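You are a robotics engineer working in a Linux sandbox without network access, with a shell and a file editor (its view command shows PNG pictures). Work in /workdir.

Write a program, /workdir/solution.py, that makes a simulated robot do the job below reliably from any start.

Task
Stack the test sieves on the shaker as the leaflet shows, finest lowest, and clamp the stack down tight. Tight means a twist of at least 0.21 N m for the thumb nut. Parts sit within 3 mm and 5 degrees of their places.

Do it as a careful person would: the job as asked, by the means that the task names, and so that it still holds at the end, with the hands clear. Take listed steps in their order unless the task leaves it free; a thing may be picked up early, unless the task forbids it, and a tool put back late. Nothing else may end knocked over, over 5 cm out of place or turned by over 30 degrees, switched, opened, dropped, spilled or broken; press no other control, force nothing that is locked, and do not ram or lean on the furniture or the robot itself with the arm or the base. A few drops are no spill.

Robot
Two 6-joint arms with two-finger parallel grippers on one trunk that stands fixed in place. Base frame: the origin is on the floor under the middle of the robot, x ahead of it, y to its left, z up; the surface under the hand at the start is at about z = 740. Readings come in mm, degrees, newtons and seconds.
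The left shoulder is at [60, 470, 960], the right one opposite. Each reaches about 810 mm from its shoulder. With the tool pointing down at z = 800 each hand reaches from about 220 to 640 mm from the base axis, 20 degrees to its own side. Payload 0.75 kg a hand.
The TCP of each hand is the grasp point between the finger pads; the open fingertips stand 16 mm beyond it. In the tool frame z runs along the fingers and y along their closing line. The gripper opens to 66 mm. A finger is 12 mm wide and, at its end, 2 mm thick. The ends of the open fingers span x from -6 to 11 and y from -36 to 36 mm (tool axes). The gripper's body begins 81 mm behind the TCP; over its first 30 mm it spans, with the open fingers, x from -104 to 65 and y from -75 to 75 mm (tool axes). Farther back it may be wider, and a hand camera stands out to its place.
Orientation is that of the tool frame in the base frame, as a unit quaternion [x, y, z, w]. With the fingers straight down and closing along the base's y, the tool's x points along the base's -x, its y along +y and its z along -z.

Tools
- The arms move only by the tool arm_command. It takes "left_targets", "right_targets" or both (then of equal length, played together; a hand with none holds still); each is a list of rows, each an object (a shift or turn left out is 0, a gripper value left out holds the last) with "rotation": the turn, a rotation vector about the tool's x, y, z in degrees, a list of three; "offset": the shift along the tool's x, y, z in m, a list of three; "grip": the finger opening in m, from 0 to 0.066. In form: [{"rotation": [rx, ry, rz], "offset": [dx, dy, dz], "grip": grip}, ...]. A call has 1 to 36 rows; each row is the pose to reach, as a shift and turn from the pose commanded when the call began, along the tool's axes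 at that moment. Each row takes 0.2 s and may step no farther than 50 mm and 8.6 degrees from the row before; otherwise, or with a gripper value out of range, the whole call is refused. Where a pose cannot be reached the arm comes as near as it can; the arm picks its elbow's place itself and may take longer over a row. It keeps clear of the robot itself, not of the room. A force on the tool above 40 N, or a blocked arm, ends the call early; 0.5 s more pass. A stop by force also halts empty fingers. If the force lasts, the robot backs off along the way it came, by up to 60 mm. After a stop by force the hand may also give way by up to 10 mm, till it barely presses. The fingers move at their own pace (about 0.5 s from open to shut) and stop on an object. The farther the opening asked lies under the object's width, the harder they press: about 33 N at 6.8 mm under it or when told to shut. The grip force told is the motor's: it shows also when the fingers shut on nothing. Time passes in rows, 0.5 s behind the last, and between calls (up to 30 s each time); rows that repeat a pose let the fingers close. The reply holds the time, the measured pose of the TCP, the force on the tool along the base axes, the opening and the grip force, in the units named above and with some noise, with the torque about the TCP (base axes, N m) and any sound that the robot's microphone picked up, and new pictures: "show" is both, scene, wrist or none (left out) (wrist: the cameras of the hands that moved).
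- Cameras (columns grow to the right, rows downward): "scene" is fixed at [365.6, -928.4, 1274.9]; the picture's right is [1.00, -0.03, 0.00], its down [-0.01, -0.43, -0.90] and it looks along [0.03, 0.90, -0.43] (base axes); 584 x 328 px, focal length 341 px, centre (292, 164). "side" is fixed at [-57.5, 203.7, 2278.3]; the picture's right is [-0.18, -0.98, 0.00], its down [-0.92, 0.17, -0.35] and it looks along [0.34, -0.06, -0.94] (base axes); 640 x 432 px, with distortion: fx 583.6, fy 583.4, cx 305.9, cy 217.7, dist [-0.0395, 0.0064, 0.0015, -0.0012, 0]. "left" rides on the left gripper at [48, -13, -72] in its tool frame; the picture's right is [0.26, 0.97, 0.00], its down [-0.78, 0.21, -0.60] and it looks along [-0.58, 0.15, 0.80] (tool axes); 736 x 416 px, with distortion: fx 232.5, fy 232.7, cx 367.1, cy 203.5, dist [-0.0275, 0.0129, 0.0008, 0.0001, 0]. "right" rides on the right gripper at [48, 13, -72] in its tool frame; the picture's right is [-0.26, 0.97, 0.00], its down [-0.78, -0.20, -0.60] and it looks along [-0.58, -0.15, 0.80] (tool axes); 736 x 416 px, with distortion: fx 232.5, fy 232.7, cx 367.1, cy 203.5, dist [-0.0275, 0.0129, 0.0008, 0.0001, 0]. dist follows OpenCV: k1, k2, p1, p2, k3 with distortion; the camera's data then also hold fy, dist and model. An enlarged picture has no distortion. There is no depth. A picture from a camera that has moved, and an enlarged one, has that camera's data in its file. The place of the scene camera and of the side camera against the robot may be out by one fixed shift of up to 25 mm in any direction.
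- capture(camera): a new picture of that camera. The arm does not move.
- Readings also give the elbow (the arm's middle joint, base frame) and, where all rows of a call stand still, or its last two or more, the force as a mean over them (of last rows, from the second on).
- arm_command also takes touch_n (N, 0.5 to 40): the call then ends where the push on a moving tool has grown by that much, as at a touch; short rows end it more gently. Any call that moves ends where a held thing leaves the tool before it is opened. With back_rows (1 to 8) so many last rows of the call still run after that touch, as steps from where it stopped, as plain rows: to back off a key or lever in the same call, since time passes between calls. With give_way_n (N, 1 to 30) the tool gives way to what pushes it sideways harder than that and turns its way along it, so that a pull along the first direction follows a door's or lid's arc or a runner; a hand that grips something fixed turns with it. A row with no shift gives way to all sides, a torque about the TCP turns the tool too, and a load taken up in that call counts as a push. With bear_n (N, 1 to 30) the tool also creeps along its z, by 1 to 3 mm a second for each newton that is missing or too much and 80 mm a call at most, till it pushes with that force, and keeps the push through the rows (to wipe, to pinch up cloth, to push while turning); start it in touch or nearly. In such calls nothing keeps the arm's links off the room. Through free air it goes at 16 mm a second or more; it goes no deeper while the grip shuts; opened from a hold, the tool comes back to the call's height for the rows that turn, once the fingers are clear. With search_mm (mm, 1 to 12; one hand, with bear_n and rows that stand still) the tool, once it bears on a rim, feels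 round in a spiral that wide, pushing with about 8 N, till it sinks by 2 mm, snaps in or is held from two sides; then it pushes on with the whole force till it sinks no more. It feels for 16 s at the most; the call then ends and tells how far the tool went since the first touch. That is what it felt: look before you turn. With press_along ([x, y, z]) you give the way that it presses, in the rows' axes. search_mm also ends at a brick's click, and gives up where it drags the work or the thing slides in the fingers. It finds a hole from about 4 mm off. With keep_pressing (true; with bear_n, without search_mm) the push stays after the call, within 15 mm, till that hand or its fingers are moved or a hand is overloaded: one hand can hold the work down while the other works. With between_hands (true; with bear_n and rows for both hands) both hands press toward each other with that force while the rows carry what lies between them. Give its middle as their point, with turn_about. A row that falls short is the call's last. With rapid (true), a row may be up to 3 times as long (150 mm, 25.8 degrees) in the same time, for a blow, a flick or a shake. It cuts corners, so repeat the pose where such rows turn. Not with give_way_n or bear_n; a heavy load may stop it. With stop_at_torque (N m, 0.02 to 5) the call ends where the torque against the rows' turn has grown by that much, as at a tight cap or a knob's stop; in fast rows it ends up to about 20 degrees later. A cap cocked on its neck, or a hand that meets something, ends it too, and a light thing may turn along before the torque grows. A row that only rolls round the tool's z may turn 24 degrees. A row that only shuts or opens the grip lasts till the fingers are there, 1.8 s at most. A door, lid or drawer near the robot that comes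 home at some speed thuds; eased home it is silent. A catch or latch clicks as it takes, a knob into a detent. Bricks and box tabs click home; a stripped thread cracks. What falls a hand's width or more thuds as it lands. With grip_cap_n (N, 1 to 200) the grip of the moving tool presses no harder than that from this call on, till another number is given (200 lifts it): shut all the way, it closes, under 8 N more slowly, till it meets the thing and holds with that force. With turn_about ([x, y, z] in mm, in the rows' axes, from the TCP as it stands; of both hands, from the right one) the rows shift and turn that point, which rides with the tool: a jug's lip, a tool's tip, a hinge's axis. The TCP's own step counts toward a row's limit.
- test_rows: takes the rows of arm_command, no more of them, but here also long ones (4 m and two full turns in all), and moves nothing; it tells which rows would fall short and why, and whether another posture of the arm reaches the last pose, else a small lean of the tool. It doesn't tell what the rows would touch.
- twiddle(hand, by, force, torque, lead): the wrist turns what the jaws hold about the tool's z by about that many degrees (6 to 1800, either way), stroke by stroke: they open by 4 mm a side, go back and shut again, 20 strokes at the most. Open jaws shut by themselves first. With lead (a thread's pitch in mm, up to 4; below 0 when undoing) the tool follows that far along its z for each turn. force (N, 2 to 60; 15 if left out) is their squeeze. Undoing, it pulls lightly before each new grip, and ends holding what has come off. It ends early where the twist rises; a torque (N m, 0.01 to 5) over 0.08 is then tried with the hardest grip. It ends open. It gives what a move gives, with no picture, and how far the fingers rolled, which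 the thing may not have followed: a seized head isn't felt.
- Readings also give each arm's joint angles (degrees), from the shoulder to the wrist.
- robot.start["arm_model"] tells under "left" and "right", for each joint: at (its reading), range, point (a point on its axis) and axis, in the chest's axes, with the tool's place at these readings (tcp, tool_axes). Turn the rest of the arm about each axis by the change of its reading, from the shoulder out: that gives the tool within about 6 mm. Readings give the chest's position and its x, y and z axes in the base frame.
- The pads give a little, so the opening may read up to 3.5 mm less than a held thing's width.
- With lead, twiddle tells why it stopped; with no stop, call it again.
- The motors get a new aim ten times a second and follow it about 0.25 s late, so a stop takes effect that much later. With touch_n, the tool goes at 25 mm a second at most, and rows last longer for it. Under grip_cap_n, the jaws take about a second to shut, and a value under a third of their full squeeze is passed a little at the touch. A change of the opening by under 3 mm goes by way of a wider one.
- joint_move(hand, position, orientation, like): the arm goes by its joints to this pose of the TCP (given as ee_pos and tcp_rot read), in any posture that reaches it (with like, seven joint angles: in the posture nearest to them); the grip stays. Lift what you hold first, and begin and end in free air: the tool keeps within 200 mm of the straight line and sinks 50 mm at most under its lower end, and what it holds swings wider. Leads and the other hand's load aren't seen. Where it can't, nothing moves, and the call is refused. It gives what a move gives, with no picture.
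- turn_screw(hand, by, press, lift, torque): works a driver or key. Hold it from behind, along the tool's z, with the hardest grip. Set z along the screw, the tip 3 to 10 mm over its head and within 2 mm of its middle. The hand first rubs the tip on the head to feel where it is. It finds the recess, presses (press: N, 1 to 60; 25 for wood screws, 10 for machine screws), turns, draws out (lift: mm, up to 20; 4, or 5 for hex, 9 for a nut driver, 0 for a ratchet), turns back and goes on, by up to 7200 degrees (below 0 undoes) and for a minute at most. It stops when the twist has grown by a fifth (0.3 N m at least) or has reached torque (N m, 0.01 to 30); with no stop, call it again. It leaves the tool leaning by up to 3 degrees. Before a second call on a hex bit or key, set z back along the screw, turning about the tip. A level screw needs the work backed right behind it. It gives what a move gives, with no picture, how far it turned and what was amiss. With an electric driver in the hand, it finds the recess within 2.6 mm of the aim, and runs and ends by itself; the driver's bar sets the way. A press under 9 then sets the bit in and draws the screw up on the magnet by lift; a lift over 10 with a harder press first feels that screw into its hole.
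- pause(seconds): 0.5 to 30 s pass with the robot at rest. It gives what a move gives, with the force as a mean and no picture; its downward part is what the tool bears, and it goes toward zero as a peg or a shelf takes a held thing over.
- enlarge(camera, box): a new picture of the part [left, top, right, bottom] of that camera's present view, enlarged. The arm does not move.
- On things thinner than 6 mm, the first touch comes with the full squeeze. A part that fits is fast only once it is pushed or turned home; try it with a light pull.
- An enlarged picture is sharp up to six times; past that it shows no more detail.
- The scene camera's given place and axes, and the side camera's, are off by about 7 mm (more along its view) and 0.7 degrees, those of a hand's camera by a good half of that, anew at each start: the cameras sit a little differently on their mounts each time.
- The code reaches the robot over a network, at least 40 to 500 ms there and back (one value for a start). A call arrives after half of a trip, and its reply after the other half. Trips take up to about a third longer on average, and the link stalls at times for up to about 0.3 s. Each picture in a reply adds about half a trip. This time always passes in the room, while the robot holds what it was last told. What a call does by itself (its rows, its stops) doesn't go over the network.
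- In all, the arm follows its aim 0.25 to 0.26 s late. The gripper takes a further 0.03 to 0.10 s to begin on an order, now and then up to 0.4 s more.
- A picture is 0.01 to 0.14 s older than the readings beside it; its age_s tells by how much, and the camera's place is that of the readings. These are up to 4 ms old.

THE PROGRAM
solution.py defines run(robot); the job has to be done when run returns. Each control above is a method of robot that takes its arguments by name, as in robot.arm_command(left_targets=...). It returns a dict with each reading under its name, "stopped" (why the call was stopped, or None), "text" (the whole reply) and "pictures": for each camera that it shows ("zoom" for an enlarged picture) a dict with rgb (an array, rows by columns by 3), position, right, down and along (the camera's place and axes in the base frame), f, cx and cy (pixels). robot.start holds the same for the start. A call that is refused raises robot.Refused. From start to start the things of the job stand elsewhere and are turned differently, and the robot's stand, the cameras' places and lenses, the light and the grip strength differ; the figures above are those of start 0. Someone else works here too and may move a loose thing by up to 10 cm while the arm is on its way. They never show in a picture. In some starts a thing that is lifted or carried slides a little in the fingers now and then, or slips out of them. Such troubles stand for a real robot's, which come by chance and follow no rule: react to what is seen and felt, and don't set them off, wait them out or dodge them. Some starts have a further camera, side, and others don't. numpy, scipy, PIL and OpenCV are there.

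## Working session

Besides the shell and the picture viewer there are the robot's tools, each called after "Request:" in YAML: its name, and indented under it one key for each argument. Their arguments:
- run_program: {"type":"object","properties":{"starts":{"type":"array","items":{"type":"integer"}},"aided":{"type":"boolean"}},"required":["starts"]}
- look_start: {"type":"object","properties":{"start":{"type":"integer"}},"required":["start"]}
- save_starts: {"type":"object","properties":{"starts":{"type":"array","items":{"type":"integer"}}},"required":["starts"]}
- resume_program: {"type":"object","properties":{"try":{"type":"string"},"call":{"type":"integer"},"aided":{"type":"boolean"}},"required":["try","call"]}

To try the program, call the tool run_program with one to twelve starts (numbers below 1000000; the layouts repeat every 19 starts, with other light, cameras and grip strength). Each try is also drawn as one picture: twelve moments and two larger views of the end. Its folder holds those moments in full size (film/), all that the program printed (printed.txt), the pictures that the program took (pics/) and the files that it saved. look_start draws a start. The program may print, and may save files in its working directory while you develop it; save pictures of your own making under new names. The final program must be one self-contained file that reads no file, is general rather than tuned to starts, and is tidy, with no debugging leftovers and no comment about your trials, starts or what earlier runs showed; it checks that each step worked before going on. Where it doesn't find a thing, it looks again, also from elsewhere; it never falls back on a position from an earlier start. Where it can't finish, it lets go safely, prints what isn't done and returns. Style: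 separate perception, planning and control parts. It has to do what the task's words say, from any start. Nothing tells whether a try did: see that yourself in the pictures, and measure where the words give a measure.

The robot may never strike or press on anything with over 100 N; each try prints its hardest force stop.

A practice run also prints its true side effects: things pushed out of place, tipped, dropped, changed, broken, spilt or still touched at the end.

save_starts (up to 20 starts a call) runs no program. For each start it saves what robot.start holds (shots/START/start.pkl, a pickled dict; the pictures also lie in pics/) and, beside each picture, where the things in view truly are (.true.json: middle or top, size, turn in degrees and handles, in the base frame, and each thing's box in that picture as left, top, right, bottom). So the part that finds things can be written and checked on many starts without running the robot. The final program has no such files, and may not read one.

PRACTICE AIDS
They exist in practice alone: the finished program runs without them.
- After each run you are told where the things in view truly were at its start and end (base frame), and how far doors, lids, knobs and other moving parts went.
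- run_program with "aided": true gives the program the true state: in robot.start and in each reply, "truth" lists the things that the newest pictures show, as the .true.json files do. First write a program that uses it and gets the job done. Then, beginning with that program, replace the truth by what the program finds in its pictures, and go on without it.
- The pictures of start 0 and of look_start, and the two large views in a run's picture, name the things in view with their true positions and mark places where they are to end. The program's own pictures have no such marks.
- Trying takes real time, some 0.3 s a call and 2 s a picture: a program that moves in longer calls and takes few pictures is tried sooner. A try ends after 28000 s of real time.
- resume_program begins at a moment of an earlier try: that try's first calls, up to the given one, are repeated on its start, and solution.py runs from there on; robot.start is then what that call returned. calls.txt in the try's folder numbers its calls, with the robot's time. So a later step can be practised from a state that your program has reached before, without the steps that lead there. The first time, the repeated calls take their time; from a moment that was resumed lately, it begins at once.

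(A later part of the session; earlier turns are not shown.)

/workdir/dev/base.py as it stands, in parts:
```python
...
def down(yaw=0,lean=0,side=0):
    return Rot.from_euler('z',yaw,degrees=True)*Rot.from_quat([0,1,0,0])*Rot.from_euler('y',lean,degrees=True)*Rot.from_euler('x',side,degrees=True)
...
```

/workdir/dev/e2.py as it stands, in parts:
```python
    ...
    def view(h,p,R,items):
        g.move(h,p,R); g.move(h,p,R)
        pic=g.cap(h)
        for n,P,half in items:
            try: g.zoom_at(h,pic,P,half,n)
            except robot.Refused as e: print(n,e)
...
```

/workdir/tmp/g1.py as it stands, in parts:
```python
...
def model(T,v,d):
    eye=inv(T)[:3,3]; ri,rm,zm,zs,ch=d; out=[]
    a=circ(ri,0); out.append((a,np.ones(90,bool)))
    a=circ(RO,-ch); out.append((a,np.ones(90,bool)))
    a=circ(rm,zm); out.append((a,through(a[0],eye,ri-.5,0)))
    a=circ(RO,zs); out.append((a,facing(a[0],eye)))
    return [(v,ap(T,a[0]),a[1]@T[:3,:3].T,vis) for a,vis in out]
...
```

View /workdir/tmp/a.png

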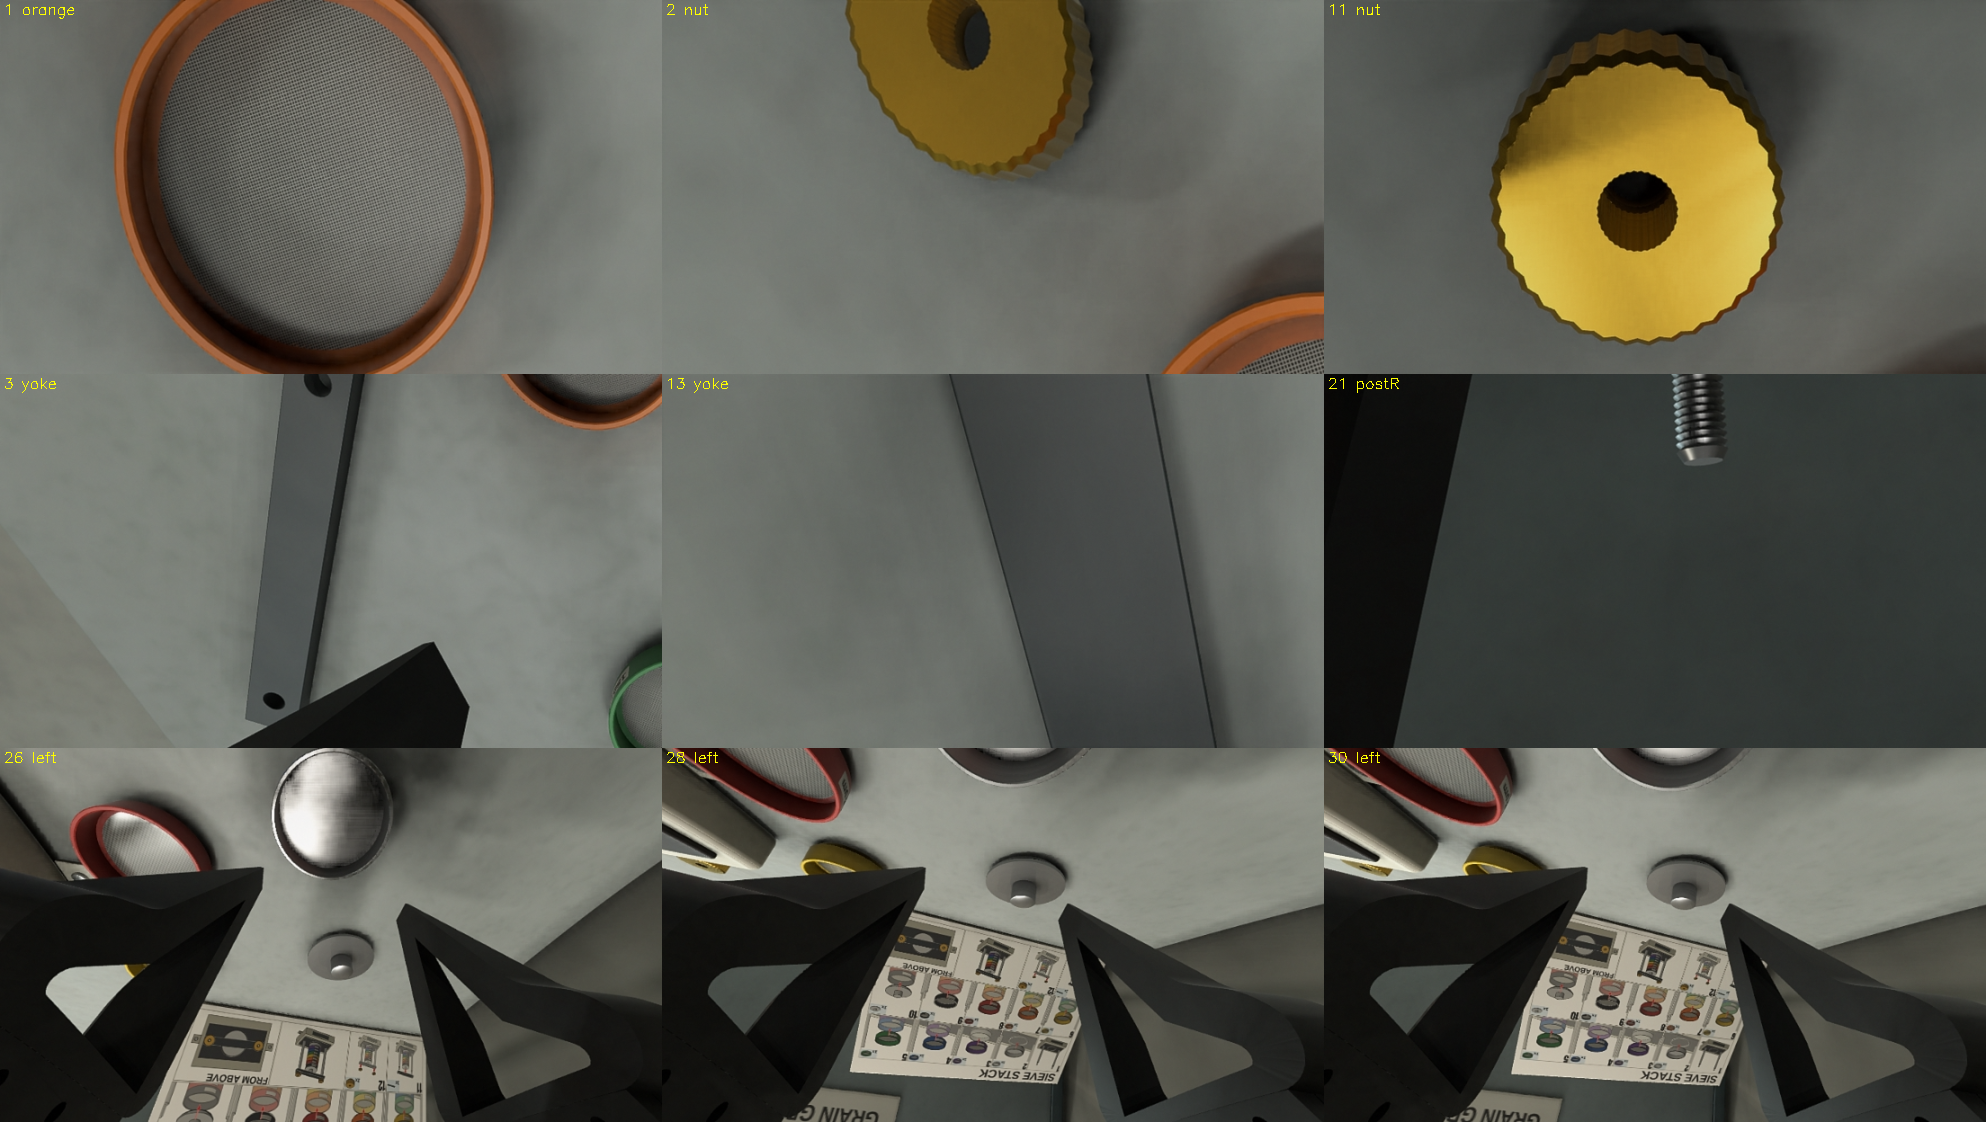

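```bash
mkdir -p /workdir/src && cd /workdir/src && cat > a_base.py <<'E'
"""Stacks the test sieves on the shaker and clamps the stack down.

Parts: geometry, models, perception, planning, control and the job itself.
Lengths are in mm, angles in radians, poses are 4 x 4 matrices. A part's frame
lies in the middle of its top face, with z up.
"""
import itertools
import math

import cv2
import numpy as np
from numpy.linalg import inv, norm
from scipy.ndimage import gaussian_filter1d, maximum_filter
from scipy.optimize import linear_sum_assignment
from scipy.spatial.transform import Rotation

DEG = math.pi / 180
TABLE_Z = 740.0
HANDS = ("left", "right")


class Trouble(Exception):
    """A step did not work out and may be tried again."""


# ---------------------------------------------------------------- geometry

def shift(x=0.0, y=0.0, z=0.0):
    pose = np.eye(4)
    pose[:3, 3] = x, y, z
    return pose


def turn_y(angle):
    c, s = math.cos(angle), math.sin(angle)
    return np.array([[c, 0, s, 0], [0, 1, 0, 0], [-s, 0, c, 0], [0, 0, 0, 1.0]])


def turn_z(angle):
    c, s = math.cos(angle), math.sin(angle)
    return np.array([[c, -s, 0, 0], [s, c, 0, 0], [0, 0, 1, 0], [0, 0, 0, 1.0]])


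def to_pose(step):
    """The pose given by a shift and a rotation vector."""
    pose = shift(*step[:3])
    pose[:3, :3] = cv2.Rodrigues(np.array(step[3:], float))[0]
    return pose


def to_step(pose):
    return np.r_[pose[:3, 3], Rotation.from_matrix(pose[:3, :3]).as_rotvec()]


def carry(pose, points):
    return points @ pose[:3, :3].T + pose[:3, 3]


def adjoint(pose):
    """Takes a small motion in the axes of pose to the axes that pose is given in."""
    out = np.zeros((6, 6))
    out[:3, :3] = out[3:, 3:] = pose[:3, :3]
    out[:3, 3:] = np.cross(pose[:3, 3], pose[:3, :3].T).T
    return out


def blend(a, b, share):
    return a @ to_pose(share * to_step(inv(a) @ b))


def wrap(angle, period=2 * math.pi):
    return (angle + period / 2) % period - period / 2


def heading(pose):
    return math.atan2(pose[1, 0], pose[0, 0])


def tilt(pose):
    return math.acos(np.clip(pose[2, 2], -1, 1))


def upright(x, y, z, yaw=0.0):
    return shift(x, y, z) @ turn_z(yaw)


def tool_down(yaw, lean=0.0):
    """Fingers down. The camera is on the side opposite to yaw; lean lowers that side."""
    return turn_z(yaw) @ turn_y(math.pi - lean)


# Convex solids are arrays of planes: outward normal and offset.

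def block(low, high):
    return np.r_[np.c_[np.eye(3), -np.array(high, float)], np.c_[-np.eye(3), low]]


def prism(radius, low, high, y=0.0, sides=20):
    a = np.arange(sides) * 2 * math.pi / sides
    walls = np.c_[np.cos(a), np.sin(a), 0 * a, -radius * math.cos(math.pi / sides) - y * np.sin(a)]
    return np.r_[walls, [[0, 0, 1, -high], [0, 0, -1, low]]]


def distance_to(solid, points):
    return (points @ solid[:, :3].T + solid[:, 3]).max(1)


def hidden_by(solid, points, eye, margin):
    """Which points the solid, grown by margin, hides from the eye."""
    a = points @ solid[:, :3].T + solid[:, 3] - margin
    b = solid[:, :3] @ eye + solid[:, 3] - margin
    t = a / np.where(abs(a - b) < 1e-9, 1e-9, a - b)
    enter = np.where(a > 0, np.where(b > 0, 2, t), 0).max(1)
    leave = np.where((a <= 0) & (b > 0), t, 1).min(1)
    return enter < leave


E
cat > b_models.py <<'E'
# ------------------------------------------------------------------ models
# An edge is an array of rows: a point and the edge's direction there.

def circle(radius, z, count, x=0.0, y=0.0):
    a = (np.arange(count) + 0.5) * 2 * math.pi / count
    c, s = np.cos(a), np.sin(a)
    return np.c_[x + radius * c, y + radius * s, z + 0 * a, -s, c, 0 * a]


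def line(a, b, count):
    a, b = np.array(a, float), np.array(b, float)
    share = (np.arange(count)[:, None] + 0.5) / count
    return np.c_[a + share * (b - a), np.tile((b - a) / norm(b - a), (count, 1))]


def outline(half_x, half_y, z, spacing):
    corners = [(half_x, half_y, z), (-half_x, half_y, z), (-half_x, -half_y, z), (half_x, -half_y, z)]
    return np.vstack([line(corners[i - 1], corners[i], max(3, int(math.dist(corners[i - 1], corners[i]) / spacing)))
                      for i in range(4)])


def facing(edge, eye):
    """The part of an anticlockwise edge whose wall faces the eye."""
    sight = eye - edge[:, :3]
    return edge[sight[:, 0] * edge[:, 4] - sight[:, 1] * edge[:, 3] > 0.05 * norm(sight, axis=1)]


def seen_into(edge, eye, radius):
    """The part of a sunken edge that shows through the round opening at z = 0."""
    share = -edge[:, 2:3] / (eye[2] - edge[:, 2:3])
    return edge[norm(edge[:, :2] + share * (eye[:2] - edge[:, :2]), axis=1) < radius]


def flanks(radius, low, high, count, eye, y=0.0):
    """The two outlines of an upright cylinder."""
    reach = math.hypot(eye[0], eye[1] - y)
    if reach < radius + 0.25 * abs(eye[2] - high):
        return np.zeros((0, 6))
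    a = math.atan2(eye[1] - y, eye[0]) + np.array([-1, 1]) * math.acos(radius / reach)
    return np.vstack([line((u, v, low), (u, v, high), count)
                      for u, v in zip(radius * np.cos(a), y + radius * np.sin(a))])


def chamfered(radius, size, count, eye, outward=1):
    """The top edge of a wall, outside (1) or inside (-1), where its chamfer shows."""
    low, high = circle(radius, -size, count), circle(radius - outward * size, 0, count)
    normal = np.c_[outward * low[:, :2] / radius, np.ones(count)]
    return np.where((((eye - low[:, :3]) * normal).sum(1) > 0)[:, None], low, high)


class Sieve:
    radius, bore, pitch, height = 38.5, 36.0, 18.0, 24.0
    floor = (33.0, -15.7)
    period, doubt = 0.0, 0.15
    solids = [prism(radius, -pitch, 0)]
    stencil = np.r_[circle(radius, 0, 120), circle(bore, 0, 120)]

    def edges(self, eye):
        return np.vstack([chamfered(self.radius, 0.45, 64, eye), chamfered(self.bore, 0.45, 64, eye, -1),
                          seen_into(circle(*self.floor, 40), eye, self.bore - 0.7),
                          facing(circle(self.radius, -self.pitch, 48), eye),
                          flanks(self.radius, -self.pitch + 2, -2, 4, eye)])


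class Pan(Sieve):
    floor = (33.0, -21.0)


class Cover:
    radius, knob, pitch, height = 38.5, 12.0, 21.0, 27.0
    disc = -18.0
    period, doubt = 0.0, 0.2
    solids = [prism(radius, -pitch, disc), prism(knob, disc, 0)]
    stencil = np.r_[circle(radius, disc, 240)]

    def edges(self, eye):
        return np.vstack([circle(self.radius - 0.2, self.disc - 0.2, 72), circle(self.knob - 0.3, -0.3, 36),
                          facing(circle(self.radius, -self.pitch, 48), eye),
                          facing(circle(self.knob, self.disc, 24), eye),
                          flanks(self.knob, self.disc + 1, -1, 7, eye)])


class Yoke:
    radius, half_width, height, span, hole = 95.0, 12.0, 14.0, 78.0, 4.8
    period, doubt = math.pi, 0.2
    solids = [block((-radius, -half_width, -height), (radius, half_width, 0))]
    stencil = np.r_[outline(radius, half_width, 0, 3), outline(radius, half_width, 0, 0.7)[:34],
                    -outline(radius, half_width, 0, 0.7)[:34]]

    def edges(self, eye):
        return np.vstack([outline(self.radius, self.half_width, 0, 3.5),
                          facing(outline(self.radius, self.half_width, -self.height, 6), eye),
                          circle(self.hole, 0, 16, self.span), circle(self.hole, 0, 16, -self.span)])


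class Nut:
    radius, height, hole = 16.0, 18.0, 4.25
    period, doubt = 0.0, 0.2
    solids = [prism(radius - 0.5, -height, 0)]
    stencil = np.r_[circle(radius - 0.5, 0, 60), circle(hole, 0, 16)]

    def edges(self, eye):
        return np.vstack([chamfered(self.radius - 0.4, 0.9, 48, eye), circle(self.hole, 0, 24),
                          facing(circle(self.radius - 0.4, 0.9 - self.height, 36), eye),
                          flanks(self.radius - 0.1, 2 - self.height, -2, 8, eye)])


class Shaker:
    """Its frame lies in the middle of the deck."""
    radius, height, deck = 110.0, 45.0, (49.5, 94.5)
    ring, span, post, shoulder, stud, tip = 6.3, 78.0, 7.5, 172.0, 4.0, 198.0
    period, doubt = math.pi, 0.25
    solids = [block((-72, -107, -height), (72, 107, -2)),
              prism(post, 0, shoulder, span, 10), prism(post, 0, shoulder, -span, 10),
              prism(stud, shoulder, tip, span, 10), prism(stud, shoulder, tip, -span, 10)]
    stencil = np.r_[outline(*deck, 0, 3), circle(36, ring, 60), circle(40, ring, 60)]

    def edges(self, eye):
        found = [outline(*self.deck, 0, 7), circle(36, self.ring, 32), circle(40, self.ring, 32)]
        for y in (-self.span, self.span):
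            found += [flanks(self.post, 6, self.shoulder - 2, 22, eye, y),
                      flanks(self.stud - 0.3, self.shoulder + 4, self.tip - 2, 6, eye, y)]
        return np.vstack(found)


class Fingers:
    """The two fingers in the tool frame."""
    tip, near, far, thickness = 14.0, 8.2, -1.7, 2.09
    middle = (near + far) / 2
    period, doubt = 2 * math.pi, 0.1

    def __init__(self, opening):
        self.half = opening / 2 - 0.08
        self.solids = []
        for side in (-1, 1):
            planes = np.array([[0, 0, 1, -self.tip], [0, 0, -1, -81], [0, -side, 0, self.half],
                               [0, side, 0.47, -self.half - self.thickness - 0.47 * self.tip],
                               [1, 0, 0.33, -self.near - 0.33 * self.tip], [-1, 0, 0.38, self.far - 0.38 * self.tip]])
            self.solids.append(planes / norm(planes[:, :3], axis=1)[:, None])

    def edges(self, eye):
        found = []
        for side in (-1, 1):
            near, far = np.array([[self.near, side * self.half, self.tip], [self.far, side * self.half, self.tip]])
            ridge = near + (0, side * self.thickness, 0)
            outer, inner = np.array([[0.203, side * 0.442, -1], [-0.351, side * 0.099, -1]])
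            found += [line(near - (1, 0, 0), far + (1, 0, 0), 8), line(ridge + 1.5 * outer, ridge + 38 * outer, 20),
                      line(far + 1.5 * inner, far + 42 * inner, 20)]
        return np.vstack(found)


class Chain:
    """Kinematics of one arm: waist, shoulder, elbow, forearm roll, wrist pitch and hand roll."""
    LOW = np.array([-120, -80, 12, -100, 12, -171]) * DEG
    HIGH = np.array([120, 79, 150, 100, 124, 171]) * DEG
    SIGN = np.array([-1, 1, 1, -1, 1, -1])

    def __init__(self, model, chest):
        points = np.array(model["point"])
        self.shoulder = points[1] + chest
        self.upper, self.fore = math.dist(points[1], points[3]), math.dist(points[3], points[5])
        self.hand = math.dist(points[5], model["tcp"])

    def frames(self, q):
        """The frame behind each joint, and the tool's."""
        out = [shift(*self.shoulder) @ turn_z(-q[0])]
        for link in (turn_y(q[1]), shift(z=self.upper) @ turn_y(q[2]), shift(z=self.fore) @ turn_z(-q[3]),
                     turn_y(q[4]), turn_z(-q[5]), shift(z=self.hand)):
            out.append(out[-1] @ link)
        return np.array(out)

    def tool(self, q):
        return self.frames(q)[-1]

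    def twists(self, frames):
        """How each joint moves the tool, one column a joint."""
        axes = frames[range(6), :3, [2, 1, 1, 2, 1, 2]] * self.SIGN[:, None]
        return np.c_[np.cross(frames[:6, :3, 3], axes), axes].T

    def joints(self, pose):
        """The elbow-up posture for a pose; out of reach, the arm is stretched toward it."""
        x, y, z = pose[:3, 3] - self.hand * pose[:3, 2] - self.shoulder
        cosine = (x * x + y * y + z * z - self.upper ** 2 - self.fore ** 2) / (2 * self.upper * self.fore)
        elbow = math.acos(max(-1, min(1, cosine)))
        waist = -math.atan2(y, x)
        shoulder = math.atan2(math.hypot(x, y), z) - math.atan2(self.fore * math.sin(elbow),
                                                                self.upper + self.fore * math.cos(elbow))
        r = (turn_z(-waist) @ turn_y(shoulder + elbow))[:3, :3].T @ pose[:3, :3]
        return np.array([waist, shoulder, elbow, -math.atan2(r[1, 2], r[0, 2]),
                         math.acos(max(-1, min(1, r[2, 2]))), -math.atan2(r[2, 1], -r[2, 0])])

    def room(self, q):
        """The angle left to the nearest limit."""
        return min((q - self.LOW).min(), (self.HIGH - q).min())


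E
cat > c_belief.py <<'E'
# -------------------------------------------------------------- perception

class Body:
    """A thing on the table (holder None, pose in the base frame) or in a hand (pose in its tool frame)."""

    def __init__(self, name, shape, slot):
        self.name, self.shape, self.slot = name, shape, slot
        self.pose = self.holder = None
        self.placed = self.label_known = False


class Belief:
    """One Kalman filter over the poses of all things and the errors of both arms.

    An arm's true pose differs from its readings by an offset, a scale and a sag of the joints, by
    the place of its base, and by a drift that is only the same at nearby poses.
    """
    OFFSET, SCALE, SAG, BASE, DRIFT, MOUNT = (slice(6 * i, 6 * i + 6) for i in range(6))
    SPREAD = np.r_[np.array([1.5, 1.5, 1.5, 3, 3, 3]) * DEG, [0.008] * 6, np.array([0, 1, 1, 1, 1, 0]) * 0.4 * DEG / 300,
                   [6, 6, 6], [0.5 * DEG] * 3, [0.8] * 3, [0.22 * DEG] * 3, [3, 3, 5], [0.6 * DEG] * 3]
    MID_POSTURE = np.array([0, 40, 70, 0, 70, 0]) * DEG

    def __init__(self, chains, mounts, shapes):
        self.chains, self.mounts = chains, mounts
        size = len(self.SPREAD)
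        self.slots = {hand: np.arange(size) + size * i for i, hand in enumerate(HANDS)}
        self.errors = {hand: np.zeros(size) for hand in HANDS}
        self.postures = {}
        self.bodies = {name: Body(name, shape, np.arange(6) + 2 * size + 6 * i)
                       for i, (name, shape) in enumerate(shapes.items())}
        self.cov = np.diag(np.r_[self.SPREAD, self.SPREAD, np.zeros(6 * len(shapes))] ** 2)

    def known(self):
        return [body for body in self.bodies.values() if body.pose is not None]

    def _tool(self, hand, q):
        chain, error = self.chains[hand], self.errors[hand]
        frames = chain.frames(q)
        twists = chain.twists(frames)
        lever = twists[2] + np.cross(twists[3:].T, carry(frames[-1], np.array([0, 0, -110.0])))[:, 2]
        away = q - self.MID_POSTURE
        about = shift(*chain.shoulder)
        pose = (about @ to_pose(error[self.BASE]) @ inv(about)
                @ chain.tool(q + error[self.OFFSET] + error[self.SCALE] * away + error[self.SAG] * lever))
        return pose @ to_pose(error[self.DRIFT]), np.c_[twists, twists * away, twists * lever,
                                                        adjoint(about), adjoint(pose), np.zeros((6, 6))]

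    def tool(self, hand, q=None):
        """Where the tool truly is, now or in the posture q."""
        return self._tool(hand, self.postures[hand] if q is None else q)[0]

    def mount(self, hand):
        return self.mounts[hand] @ to_pose(self.errors[hand][self.MOUNT])

    def camera(self, hand):
        return self.tool(hand) @ self.mount(hand)

    def place(self, body):
        return body.pose if body.holder is None else self.tool(body.holder) @ body.pose

    def posture_for(self, hand, goal):
        """The posture to be read when the tool truly is at goal."""
        chain, read = self.chains[hand], goal
        for _ in range(4):
            q = chain.joints(read)
            read = chain.tool(q) @ inv(self.tool(hand, q)) @ goal
        return chain.joints(read)

    def moved(self, hand, q):
        if hand in self.postures:
            step = to_step(inv(self.chains[hand].tool(self.postures[hand])) @ self.chains[hand].tool(q))
            keep = math.exp(-norm(step[:3]) / 200 - norm(step[3:]) / (45 * DEG))
            rows = self.slots[hand][self.DRIFT]
            self.errors[hand][self.DRIFT] *= keep
            self.cov[rows] *= keep
            self.cov[:, rows] *= keep
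            self.cov[rows, rows] += (1 - keep ** 2) * self.SPREAD[self.DRIFT] ** 2
        self.postures[hand] = q

    def assume(self, body, pose, spread, holder=None):
        """Forgets what was known of a body's pose; spread is in mm and degrees along its axes."""
        body.pose, body.holder = pose, holder
        self.cov[body.slot] = self.cov[:, body.slot] = 0
        self.loosen(body, spread)

    def loosen(self, body, spread):
        self.cov[body.slot, body.slot] += (np.array(spread) * [1, 1, 1, DEG, DEG, DEG]) ** 2

    def anchor(self, body):
        """Lets this body fix the frame in which all else is known."""
        rows = body.slot[[0, 1, 5]]
        self.cov -= self.cov[:, rows] @ np.linalg.solve(self.cov[np.ix_(rows, rows)] + 1e-10 * np.eye(3), self.cov[rows])

    def sight(self, hand, body):
        """A body's pose in a hand's camera, and how it depends on the state."""
        tool, by_arm = self._tool(hand, self.postures[hand])
        camera, place = tool @ self.mount(hand), self.place(body)
        motion = np.zeros((6, len(self.cov)))
        motion[:, self.slots[hand]] -= by_arm
        motion[:, self.slots[hand][self.MOUNT]] -= adjoint(camera)
        if body.holder:
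            motion[:, self.slots[body.holder]] += self._tool(body.holder, self.postures[body.holder])[1]
        if body.slot is not None:
            motion[:, body.slot] += adjoint(place)
        return inv(camera) @ place, adjoint(inv(place)) @ motion

    def absorb(self, hand, body, match):
        """Updates the state with a match of the body's edges in that hand's picture."""
        doubt = np.diag((body.shape.doubt * np.array([1, 1, 1, DEG, DEG, DEG])) ** 2)
        soften = inv(np.eye(6) + match.information @ doubt)
        information, pull = soften @ match.information, soften @ match.pull
        total = np.zeros(len(self.cov))
        for _ in range(3):
            pose, motion = self.sight(hand, body)
            gain = self.cov @ motion.T @ inv(np.eye(6) + information @ motion @ self.cov @ motion.T)
            change = gain @ (pull - information @ (to_step(inv(match.pose) @ pose) - motion @ total)) - total
            total += change
            for side in HANDS:
                self.errors[side] += change[self.slots[side]]
            for other in self.known():
                other.pose = other.pose @ to_pose(change[other.slot])
        self.cov -= gain @ information @ motion @ self.cov
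        self.cov = (self.cov + self.cov.T) / 2


E
cat > d_vision.py <<'E'
class View:
    """A picture from a hand's camera. Points are given in the camera's frame."""

    def __init__(self, hand, picture, opening):
        self.hand, self.rgb, self.opening = hand, np.asarray(picture["rgb"]), opening
        self.size = np.array(self.rgb.shape[1::-1])
        self.focal = np.array([picture["f"], picture.get("fy", picture["f"])])
        self.centre = np.array([picture["cx"], picture["cy"]]) - 0.5
        self.dist = picture.get("dist", np.zeros(5))
        self.tone = 16 * np.sqrt(self.rgb.astype(np.float32) + 8)
        self.fields = {}

    def project(self, points):
        flat = np.clip(points[..., :2] / np.maximum(points[..., 2:], 1e-3), -3, 3)
        x, y = flat[..., 0], flat[..., 1]
        k1, k2, p1, p2, k3 = self.dist
        r = x * x + y * y
        scale = 1 + r * (k1 + r * (k2 + r * k3))
        return self.centre + self.focal * np.stack([x * scale + 2 * p1 * x * y + p2 * (r + 2 * x * x),
                                                    y * scale + 2 * p2 * x * y + p1 * (r + 2 * y * y)], -1)

    def contains(self, points, border=4):
        pixels = self.project(points)
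        return ((pixels > border) & (pixels < self.size - 1 - border)).all(-1) & (points[..., 2] > 10)

    def field(self, blur):
        if blur not in self.fields:
            self.fields[blur] = cv2.GaussianBlur(edge_field(self.tone), (0, 0), blur)
        return self.fields[blur]

    def nearest_edges(self, pixels, normals, spread):
        """For each pixel, the offset along its normal to the likeliest edge, and that edge's weight."""
        width = int(2.5 * spread) + 1
        across = pixels[:, None] + np.arange(-width - 4, width + 5)[:, None] * normals[:, None]
        along = (normals[:, ::-1] * (1, -1))[:, None]
        profile = sum(sample(self.tone, across + k * along) for k in range(-2, 3)) / 5
        slope = norm(gaussian_filter1d(profile, 0.9, axis=1, order=1), axis=-1)[:, 3:-3]
        before, here, after = slope[:, :-2], slope[:, 1:-1], slope[:, 2:]
        peak = (here >= before) & (here > after) & (here > 1.2)
        offset = np.arange(-width, width + 1) + peak * (before - after) / (2 * np.minimum(before - 2 * here + after, -1e-6))
        weight = peak * here / (here + 4) * np.exp(-0.5 * (offset / spread) ** 2)
        best = np.arange(len(pixels)), weight.argmax(1)
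        return offset[best], weight[best]


def sample(image, pixels):
    return cv2.remap(image, pixels.astype(np.float32), None, cv2.INTER_LINEAR, borderMode=cv2.BORDER_REPLICATE)


def edge_field(tone):
    """Edge strength, from 0 to 1, as a vector at twice the angle of the edge's normal."""
    smooth = cv2.GaussianBlur(tone, (0, 0), 0.8)
    gx, gy = cv2.Sobel(smooth, -1, 1, 0) / 8, cv2.Sobel(smooth, -1, 0, 1) / 8
    field = np.dstack([(gx * gx - gy * gy).sum(2), (2 * gx * gy).sum(2)])
    slope = np.sqrt(norm(field, axis=2, keepdims=True))
    return field / (slope * (slope + 5) + 1e-6)


def doubled(normals):
    return np.c_[normals[:, 0] ** 2 - normals[:, 1] ** 2, 2 * normals[:, 0] * normals[:, 1]]


class Match:
    """A shape laid over a picture, and moved until its edges lie on the picture's."""
    DRAWS = np.random.default_rng(0).standard_normal((4000, 6))

    def __init__(self, view, shape, expected, cov, screens):
        self.view, self.shape, self.screens = view, shape, screens
        self.expected, self.cov = expected, cov + np.diag([1e-4] * 3 + [1e-8] * 3)
        self.pose, self.score, self.support, self.share = expected, -np.inf, 0.0, 0.0
        self.information, self.pull = np.zeros((6, 6)), np.zeros(6)
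        edges = self._visible(expected)
        if len(edges) < 12:
            return
        starts, spread = self._search(edges)
        tries = [self._refine(start, edges, (spread, (spread + 1.2) / 2, 1.5, 1.2)) for start in starts]
        self.pose = max(tries, key=lambda result: result[1])[0]
        edges = self._visible(self.pose)
        if len(edges) >= 12:
            self.pose, self.score, self.support, self.information, self.pull = self._refine(self.pose, edges, (1.5, 1.2, 1.2))

    def _visible(self, pose):
        eye = inv(pose)[:3, 3]
        edges = self.shape.edges(eye)
        if not isinstance(self.shape, Fingers):
            for solid in self.shape.solids:
                edges = edges[~hidden_by(solid, edges[:, :3], eye, -1.0)]
        points = carry(pose, edges[:, :3])
        shown = self.view.contains(points)
        shown[shown] = unscreened(points[shown], self.screens)
        self.share = shown.mean()
        return edges[shown]

    def _linearise(self, pose, edges):
        """Pixels, edge normals, and the pixels' motion with the pose."""
        points = carry(pose, edges[:, :3])
        pixels = self.view.project(points)
        by_shift = np.stack([self.view.project(points + 0.01 * axis) - pixels for axis in pose[:3, :3].T], -1) / 0.01
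        motion = np.concatenate([by_shift, np.cross(edges[:, None, :3], by_shift)], -1)
        if not self.shape.period:
            motion[..., 5] = 0
        normals = (by_shift @ edges[:, 3:, None])[:, ::-1, 0] * (1, -1)
        return pixels, normals / (norm(normals, axis=1, keepdims=True) + 1e-9), motion

    def _search(self, edges):
        """The few poses, of many drawn from the expectation, that best fit the blurred edges."""
        pixels, normals, motion = self._linearise(self.expected, edges[::1 + len(edges) // 110])
        spread = math.sqrt(np.einsum("nij,jk,nik->", motion, self.cov, motion) / len(pixels) / 2)
        if spread < 1.0:
            return [self.expected], 2.0
        draws = self.DRAWS[:int(min(4000, 100 + 100 * spread))]
        steps = 1.25 * draws @ np.linalg.cholesky(self.cov).T
        moves = np.einsum("nij,mj->mni", motion, steps)
        blur = float(np.clip(round(spread / 6), 1, 6))
        fits = (sample(self.view.field(blur), pixels + moves) * doubled(normals)).sum(2).mean(1)
        fits *= np.exp(-0.008 * (draws ** 2).sum(1))
        starts = [self.expected]
        for _ in range(7):
            best = fits.argmax()
            starts.append(self.expected @ to_pose(steps[best]))
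            fits[norm(moves - moves[best], axis=2).mean(1) < 1.5 * blur] = -np.inf
        return starts, 1.0 + 1.3 * blur

    def _refine(self, pose, edges, spreads):
        prior = inv(self.cov)
        for spread in spreads:
            pixels, normals, motion = self._linearise(pose, edges)
            rows = np.einsum("ni,nij->nj", normals, motion)
            offsets, weights = self.view.nearest_edges(pixels, normals, spread)
            away, step = to_step(inv(self.expected) @ pose), np.zeros(6)
            for _ in range(3):
                trust = weights / (1 + ((offsets - rows @ step) / max(0.6, spread / 2.5)) ** 2)
                information, pull = rows.T @ (rows * trust[:, None]), rows.T @ (trust * offsets)
                step = np.linalg.solve(information + prior, pull - prior @ away)
            pose = pose @ to_pose(step)
        self.surprise = (away + step) @ prior @ (away + step)
        score = weights.mean() - 0.002 * self.surprise
        return pose, score, (weights > 0.2).mean(), information, pull - information @ step


def unscreened(points, screens):
    """Which points no screen hides. A screen: solids, their frame's view of the camera, and a margin."""
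    free = np.ones(len(points), bool)
    for solids, camera, margin in screens:
        local = carry(camera, points)
        for solid in solids:
            free &= ~hidden_by(solid, local, camera[:3, 3], margin)
    return free


E
cat > /workdir/dev/lib.py <<'E'
"""loads the source modules into one namespace for offline work"""
import glob,pickle,json,sys
def source(upto='z'):
    return ''.join(open(f).read() for f in sorted(glob.glob('/workdir/src/*.py')) if f.split('/')[-1][0]<=upto)
exec(compile(source(),'src','exec'),globals())
np.set_printoptions(precision=2,suppress=True,linewidth=200)
def campose(p):
    T=np.eye(4); T[:3,:3]=Rotation.from_matrix(np.c_[p['right'],p['down'],p['along']]).as_matrix(); T[:3,3]=p['position']; return T
def readpose(r,h):
    T=np.eye(4); T[:3,:3]=Rotation.from_quat(r[h+'_tcp_rot']).as_matrix(); T[:3,3]=r[h+'_ee_pos']; return T
def truth(s):
    T={}
    for f in glob.glob(f'/workdir/shots/{s%19}/pics/*.true.json'):
        for t in json.load(open(f))['things']: T[(t['name'],tuple(t['centre']))]=t
    return list(T.values())
def overlay(view,items,sc=1,gamma=.7):
    im=cv2.resize(((view.rgb[:,:,::-1]/255.)**gamma*255).astype(np.uint8),None,fx=sc,fy=sc,interpolation=cv2.INTER_CUBIC)
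    for P,col in items:
        for u in (view.project(P)+.5)*sc-.5:
            if abs(u).max()<1e4:
                x,y=int(round(u[0])),int(round(u[1]))
                if sc>1: cv2.circle(im,(x,y),1,col,-1)
                else: cv2.rectangle(im,(x,y),(x+1,y),col,-1)
    return im
def sheet(L,n,name='/workdir/tmp/a.png'):
    h=max(i.shape[0] for i in L); w=max(i.shape[1] for i in L)
    L=[cv2.copyMakeBorder(i,0,h-i.shape[0],0,w-i.shape[1],0) for i in L]
    while len(L)%n: L.append(L[0]*0)
    cv2.imwrite(name,np.vstack([np.hstack(L[i:i+n]) for i in range(0,len(L),n)]))
E
cd /workdir; cat > tmp/t1.py <<'E'
import sys; sys.path.insert(0,'dev')
from lib import *
import time
ims=[]
for s in range(19):
    st=pickle.load(open(f'shots/{s}/start.pkl','rb'))
    ch={h:Chain(st['arm_model'][h],st['chest position']) for h in HANDS}
    mounts={h:inv(readpose(st,h))@campose(st['pictures'][h]) for h in HANDS}
    B=Belief(ch,mounts,{'shaker':Shaker()})
    for h in HANDS:
        q=ch[h].joints(readpose(st,h)); B.moved(h,q)
        if s==0: print(q/DEG,st[h+'_joint angles'],to_step(inv(ch[h].tool(q))@readpose(st,h)),ch[h].upper,ch[h].fore,ch[h].hand)
    for h in HANDS:
        v=View(h,st['pictures'][h],st[h+'_gripper_width'])
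        f=Body('fingers',Fingers(v.opening),None); f.pose,f.holder=np.eye(4),h
        T,J=B.sight(h,f); t=time.time(); m=Match(v,f.shape,T,J@B.cov@J.T,[]); B.absorb(h,f,m)
        print(s,h,'%.2f %.2f %.2f %.1f'%(time.time()-t,m.score,m.support,m.surprise),B.errors[h][B.MOUNT]/[1,1,1,DEG,DEG,DEG],np.sqrt(np.diag(B.cov))[B.slots[h][B.MOUNT]]/[1,1,1,DEG,DEG,DEG])
        if s in(0,3):
            g=np.stack(np.meshgrid(np.arange(-1.7,1.7,.03),np.arange(-.9,.9,.03)),-1).reshape(-1,2); P=np.c_[g,np.ones(len(g))]*300
            free=unscreened(P,[(f.shape.solids,B.mount(h),1.5)])
            ims.append(overlay(v,[(carry(m.pose,m._visible(m.pose)[:,:3]),(0,0,255)),(P[~free],(0,255,0))]))
sheet(ims,2)
E
python tmp/t1.py
```

```text
[50.64 21.16 65.18 -0.05 94.8  50.53] [50.6, 10.0, 0.0, 76.3, 0.0, 94.9, 50.4] [ 0. -0.  0.  0. -0.  0.] 305.88983310989596 300.01794946302795 199.7455130910329
[-60.84  29.2   53.71   0.11  98.2  -60.48] [60.8, 17.9, 0.0, 65.0, -0.1, 98.2, 60.5] [-0.  0.  0. -0. -0. -0.] 305.9080580828168 299.9754823314732 199.73968058450478
0 left 0.07 0.92 0.99 1.3 [-2.36  1.62  1.63 -0.13  0.24 -0.09] [0.54 0.38 0.24 0.25 0.31 0.13]
0 right 0.07 0.91 1.00 2.6 [-0.3   0.12  7.7  -0.03 -0.11  0.25] [0.48 0.32 0.21 0.23 0.29 0.12]
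1 left 0.06 0.91 0.99 2.4 [-0.63  0.22  5.42 -0.29 -0.36  0.45] [0.5  0.34 0.22 0.23 0.3  0.13]
1 right 0.06 0.86 0.96 3.3 [ 0.94 -0.24 -8.66 -0.04 -0.22 -0.12] [0.7  0.46 0.29 0.28 0.37 0.14]
2 left 0.07 0.93 1.00 3.1 [-2.05 -3.06 -6.18  0.    0.05 -0.12] [0.65 0.43 0.28 0.27 0.35 0.14]
2 right 0.06 0.88 0.96 2.3 [-0.41  1.97  5.45 -0.32 -0.38 -0.03] [0.51 0.35 0.22 0.25 0.3  0.13]
3 left 0.07 0.91 1.00 3.1 [ 0.43 -1.47  6.57 -0.55  0.26  0.14] [0.53 0.34 0.22 0.24 0.31 0.13]
3 right 0.06 0.89 0.99 0.8 [-2.44  0.21 -0.81 -0.05  0.01  0.2 ] [0.59 0.4  0.25 0.27 0.33 0.13]
4 left 0.07 0.91 0.99 5.8 [  0.34   3.67 -10.11  -0.2    0.14   0.06] [0.65 0.46 0.28 0.28 0.33 0.14]
4 right 0.06 0.91 1.00 4.3 [-1.54 -1.02 -9.83 -0.06  0.05 -0.04] [0.71 0.48 0.29 0.29 0.36 0.14]
5 left 0.06 0.91 0.99 6.7 [ 5.9   0.21 -7.49  0.19  0.24 -0.28] [0.67 0.45 0.26 0.27 0.35 0.14]
5 right 0.07 0.91 1.00 3.6 [ 4.4   3.55  0.05  0.08 -0.03  0.03] [0.53 0.39 0.26 0.26 0.3  0.13]
6 left 0.07 0.91 1.00 1.6 [-0.67 -2.34  3.96 -0.   -0.31  0.12] [0.55 0.36 0.23 0.25 0.32 0.13]
6 right 0.06 0.88 0.99 2.1 [-1.95  1.43 -2.28 -0.58 -0.29 -0.08] [0.59 0.4  0.25 0.26 0.33 0.13]
7 left 0.06 0.91 0.99 3.3 [ 2.44 -4.49  2.37  0.06  0.18  0.14] [0.59 0.37 0.22 0.25 0.34 0.13]
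7 right 0.06 0.89 0.99 1.6 [ 1.35 -0.77 -4.81  0.07 -0.12 -0.34] [0.64 0.43 0.28 0.28 0.34 0.14]
8 left 0.06 0.90 1.00 3.1 [-0.93 -2.38  5.51 -0.27 -0.11  0.54] [0.53 0.35 0.23 0.24 0.32 0.13]
8 right 0.06 0.87 0.98 4.0 [ 1.98  1.06  8.97 -0.14 -0.26 -0.03] [0.48 0.34 0.21 0.25 0.29 0.13]
9 left 0.06 0.89 0.99 2.7 [ 1.88  3.57  2.08 -0.32 -0.07 -0.38] [0.55 0.38 0.24 0.25 0.31 0.13]
9 right 0.06 0.91 0.98 1.8 [ 3.22 -1.02 -1.27 -0.16 -0.02  0.35] [0.58 0.39 0.26 0.26 0.32 0.13]
10 left 0.07 0.93 1.00 1.1 [ 1.98  1.13  2.72 -0.03  0.21  0.17] [0.53 0.36 0.22 0.24 0.3  0.13]
10 right 0.06 0.93 1.00 4.6 [-2.75  3.98 -4.61 -0.52  0.07 -0.35] [0.6  0.41 0.25 0.26 0.32 0.13]
11 left 0.07 0.87 0.97 1.1 [ 2.32 -0.48  2.36 -0.13  0.27 -0.  ] [0.59 0.37 0.25 0.25 0.33 0.13]
11 right 0.06 0.91 1.00 2.6 [ 3.25 -0.32 -4.38 -0.34  0.24 -0.23] [0.61 0.42 0.28 0.27 0.33 0.13]
12 left 0.06 0.91 1.00 0.7 [-1.68  0.99 -2.38  0.01  0.01  0.01] [0.59 0.41 0.26 0.26 0.32 0.13]
12 right 0.06 0.89 0.97 0.8 [ 1.42  0.06 -3.13 -0.2   0.11  0.07] [0.61 0.42 0.26 0.27 0.33 0.13]
13 left 0.06 0.91 0.98 0.5 [-0.01  0.4  -3.01 -0.06 -0.1   0.15] [0.61 0.41 0.25 0.26 0.33 0.13]
13 right 0.06 0.92 0.99 1.1 [-2.72 -0.53 -0.4  -0.09 -0.13  0.27] [0.59 0.38 0.23 0.25 0.33 0.13]
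14 left 0.06 0.88 0.98 3.1 [ 3.25 -3.32  3.45 -0.17 -0.11  0.19] [0.61 0.36 0.24 0.25 0.35 0.13]
14 right 0.06 0.91 0.99 3.3 [-1.63  2.3  -6.96 -0.09 -0.41  0.03] [0.64 0.44 0.26 0.27 0.34 0.13]
15 left 0.07 0.89 0.98 1.1 [ 0.76  2.13 -2.5  -0.02  0.08 -0.29] [0.6  0.41 0.24 0.27 0.32 0.13]
15 right 0.06 0.89 0.97 1.7 [-3.33  1.13 -2.81  0.03 -0.1   0.04] [0.6  0.4  0.25 0.26 0.33 0.13]
16 left 0.06 0.91 1.00 1.2 [-0.47  1.16 -3.84 -0.13 -0.12 -0.34] [0.62 0.43 0.26 0.28 0.33 0.13]
16 right 0.07 0.91 0.99 0.3 [-0.18  1.15 -1.05 -0.09  0.17 -0.12] [0.57 0.39 0.25 0.25 0.32 0.13]
17 left 0.06 0.89 0.99 3.1 [-2.09  3.62 -4.34 -0.19  0.04  0.31] [0.59 0.44 0.26 0.29 0.32 0.14]
17 right 0.06 0.90 1.00 5.9 [ 4.19 -4.78 -1.69  0.1   0.6  -0.27] [0.63 0.4  0.28 0.26 0.35 0.13]
18 left 0.06 0.90 1.00 3.8 [-0.11 -2.92  6.94  0.07 -0.25  0.48] [0.53 0.34 0.22 0.24 0.32 0.13]
18 right 0.06 0.90 0.98 1.1 [ 1.11 -1.43  1.63 -0.45  0.01 -0.11] [0.57 0.37 0.24 0.25 0.32 0.13]
```

View /workdir/tmp/a.png

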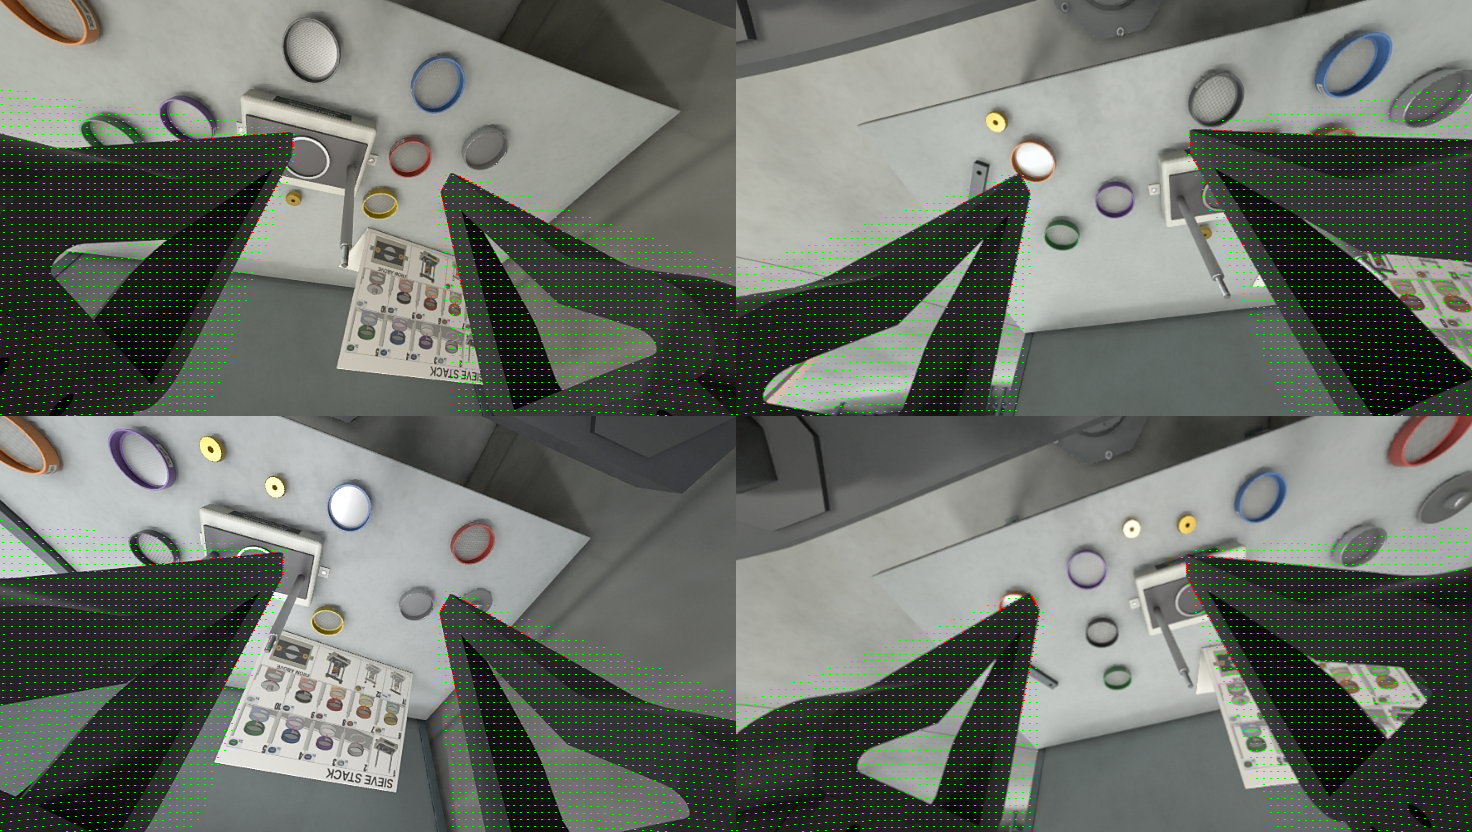

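```bash
cd /workdir/src && sed -i 's/\[1, 0, 0.33, -self.near - 0.33 \* self.tip\]/[1, 0, 0.23, -self.near - 0.23 * self.tip]/' b_models.py && cat > g_control.py <<'E'
# ----------------------------------------------------------------- control

def read_tool(reply, hand):
    pose = shift(*reply[hand + "_ee_pos"])
    pose[:3, :3] = Rotation.from_quat(reply[hand + "_tcp_rot"]).as_matrix()
    return pose


def read_camera(picture):
    pose = shift(*picture["position"])
    pose[:3, :3] = Rotation.from_matrix(np.c_[picture["right"], picture["down"], picture["along"]]).as_matrix()
    return pose


class Arm:
    """Drives one arm. Friction lets each joint trail its aim by up to its slack, to either side of a sag."""
    SLACK = np.array([0.28, 0.7, 0.45, 0.28, 0.28, 0.35]) * DEG

    def __init__(self, robot, hand, belief):
        self.robot, self.hand, self.belief, self.chain = robot, hand, belief, belief.chains[hand]
        self.sag, self.slack = np.zeros(6), self.SLACK.copy()
        self.read(robot.start)
        self.aim = self.q.copy()

    def read(self, reply):
        self.reply = reply
        self.q = self.chain.joints(read_tool(reply, self.hand))
        self.opening = reply[self.hand + "_gripper_width"]
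        self.belief.moved(self.hand, self.q)

    def tool(self):
        return self.belief.tool(self.hand)

    def play(self, aims, **options):
        """One call that takes the aim through these postures, a row each."""
        start, rows = inv(self.chain.tool(self.aim)), []
        grip = options.pop("grip", None)
        for aim in aims:
            step = to_step(start @ self.chain.tool(aim))
            rows.append({"offset": (step[:3] / 1000).tolist(), "rotation": (step[3:] / DEG).tolist()})
            if grip is not None:
                rows[-1]["grip"] = grip / 1000
        self.read(self.robot.arm_command(**{self.hand + "_targets": rows}, **options))
        self.aim = np.array(aims[-1])

    def spaced(self, path, stride, swing=7 * DEG):
        """Postures along a path from the present aim, one a row, eased in and out."""
        path = np.array([self.aim, *path])
        fine = np.vstack([path[:1]] + [np.linspace(a, b, 2 + int(abs(b - a).max() / DEG))[1:] for a, b in zip(path, path[1:])])
        tools = [self.chain.tool(q) for q in fine]
        steps = np.array([to_step(inv(a) @ b) for a, b in zip(tools, tools[1:])])
        time = np.r_[0, np.cumsum(np.maximum(norm(steps[:, :3], axis=1) / stride, norm(steps[:, 3:], axis=1) / swing) + 1e-9)]
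        count = math.ceil(time[-1] + 1) if time[-1] > 0.5 else 1
        speed = np.minimum(1, np.minimum(np.arange(count) + 1, count - np.arange(count)) / 2)
        marks = np.cumsum(speed) / speed.sum() * time[-1]
        return np.array([np.interp(marks, time, column) for column in fine.T]).T


E
cat > /workdir/dev/build.py <<'E'
"""build.py [extra.py]: joins the modules, and a development tail, into solution.py"""
import sys,glob
s=''.join(open(f).read() for f in sorted(glob.glob('/workdir/src/*.py'))).rstrip()+'\n'
for f in sys.argv[1:]: s+='\n\n'+open('/workdir/dev/'+f).read()
open('/workdir/solution.py','w').write(s); compile(s,'s','exec'); print(len(s.splitlines()),'lines')
E
cat > /workdir/dev/x1.py <<'E'
import pickle
np.set_printoptions(precision=2,suppress=True,linewidth=200)
def run(robot):
    st=robot.start
    ch={h:Chain(st['arm_model'][h],st['chest position']) for h in HANDS}
    B=Belief(ch,{h:inv(read_tool(st,h))@read_camera(st['pictures'][h]) for h in HANDS},{})
    A={h:Arm(robot,h,B) for h in HANDS}; log=[]
    def jm(a,T):
        r=robot.joint_move(hand=a.hand,position=T[:3,3].tolist(),orientation=Rotation.from_matrix(T[:3,:3]).as_quat().tolist())
        q0=a.q; a.read(r); a.aim=a.chain.joints(T); print('jm t',r['time'],'dir',np.sign(a.q-q0),'lag',(a.aim-a.q)/DEG,'err',read_tool(r,a.hand)[:3,3]-T[:3,3]); return r
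    r=jm(A['right'],shift(330,-430,1080)@tool_down(0)); print(r['text'][:600])
    r=robot.capture(camera='left'); print(list(r.keys()))
    a=A['left']
    for T in (shift(400,330,950)@tool_down(0),shift(450,60,1060)@tool_down(-90*DEG,-25*DEG) ,shift(500,250,850)@tool_down(-90*DEG,10*DEG)):
        if a.chain.room(a.chain.joints(T))<5*DEG: print('skip'); continue
        jm(a,T); q=a.aim.copy(); print('q',q/DEG)
        for k in range(2):
            a.read(robot.pause(seconds=5)); print(' creep',(a.aim-a.q)/DEG)
        for s in(1,-1,1,-1):
            a.play([q+s*np.array([1,1,-1,1,1,1])*x*DEG for x in(1,2)]); print(' ',s,(a.aim-a.q)/DEG)
        a.play([q])
        d=np.array([1,1,-1,1,1,1])
        for s in(1,-1):
            for i in range(14):
                a.play([a.aim+s*d*a.SLACK*(.2 if s>0 else .3)]); log.append((a.aim.copy(),a.q.copy())); print('    ',(a.aim-q)/DEG,(a.q-q)/DEG)
    pickle.dump(log,open('log.pkl','wb'))
E
cd /workdir; python dev/build.py x1.py
```

```text
672 lines
```

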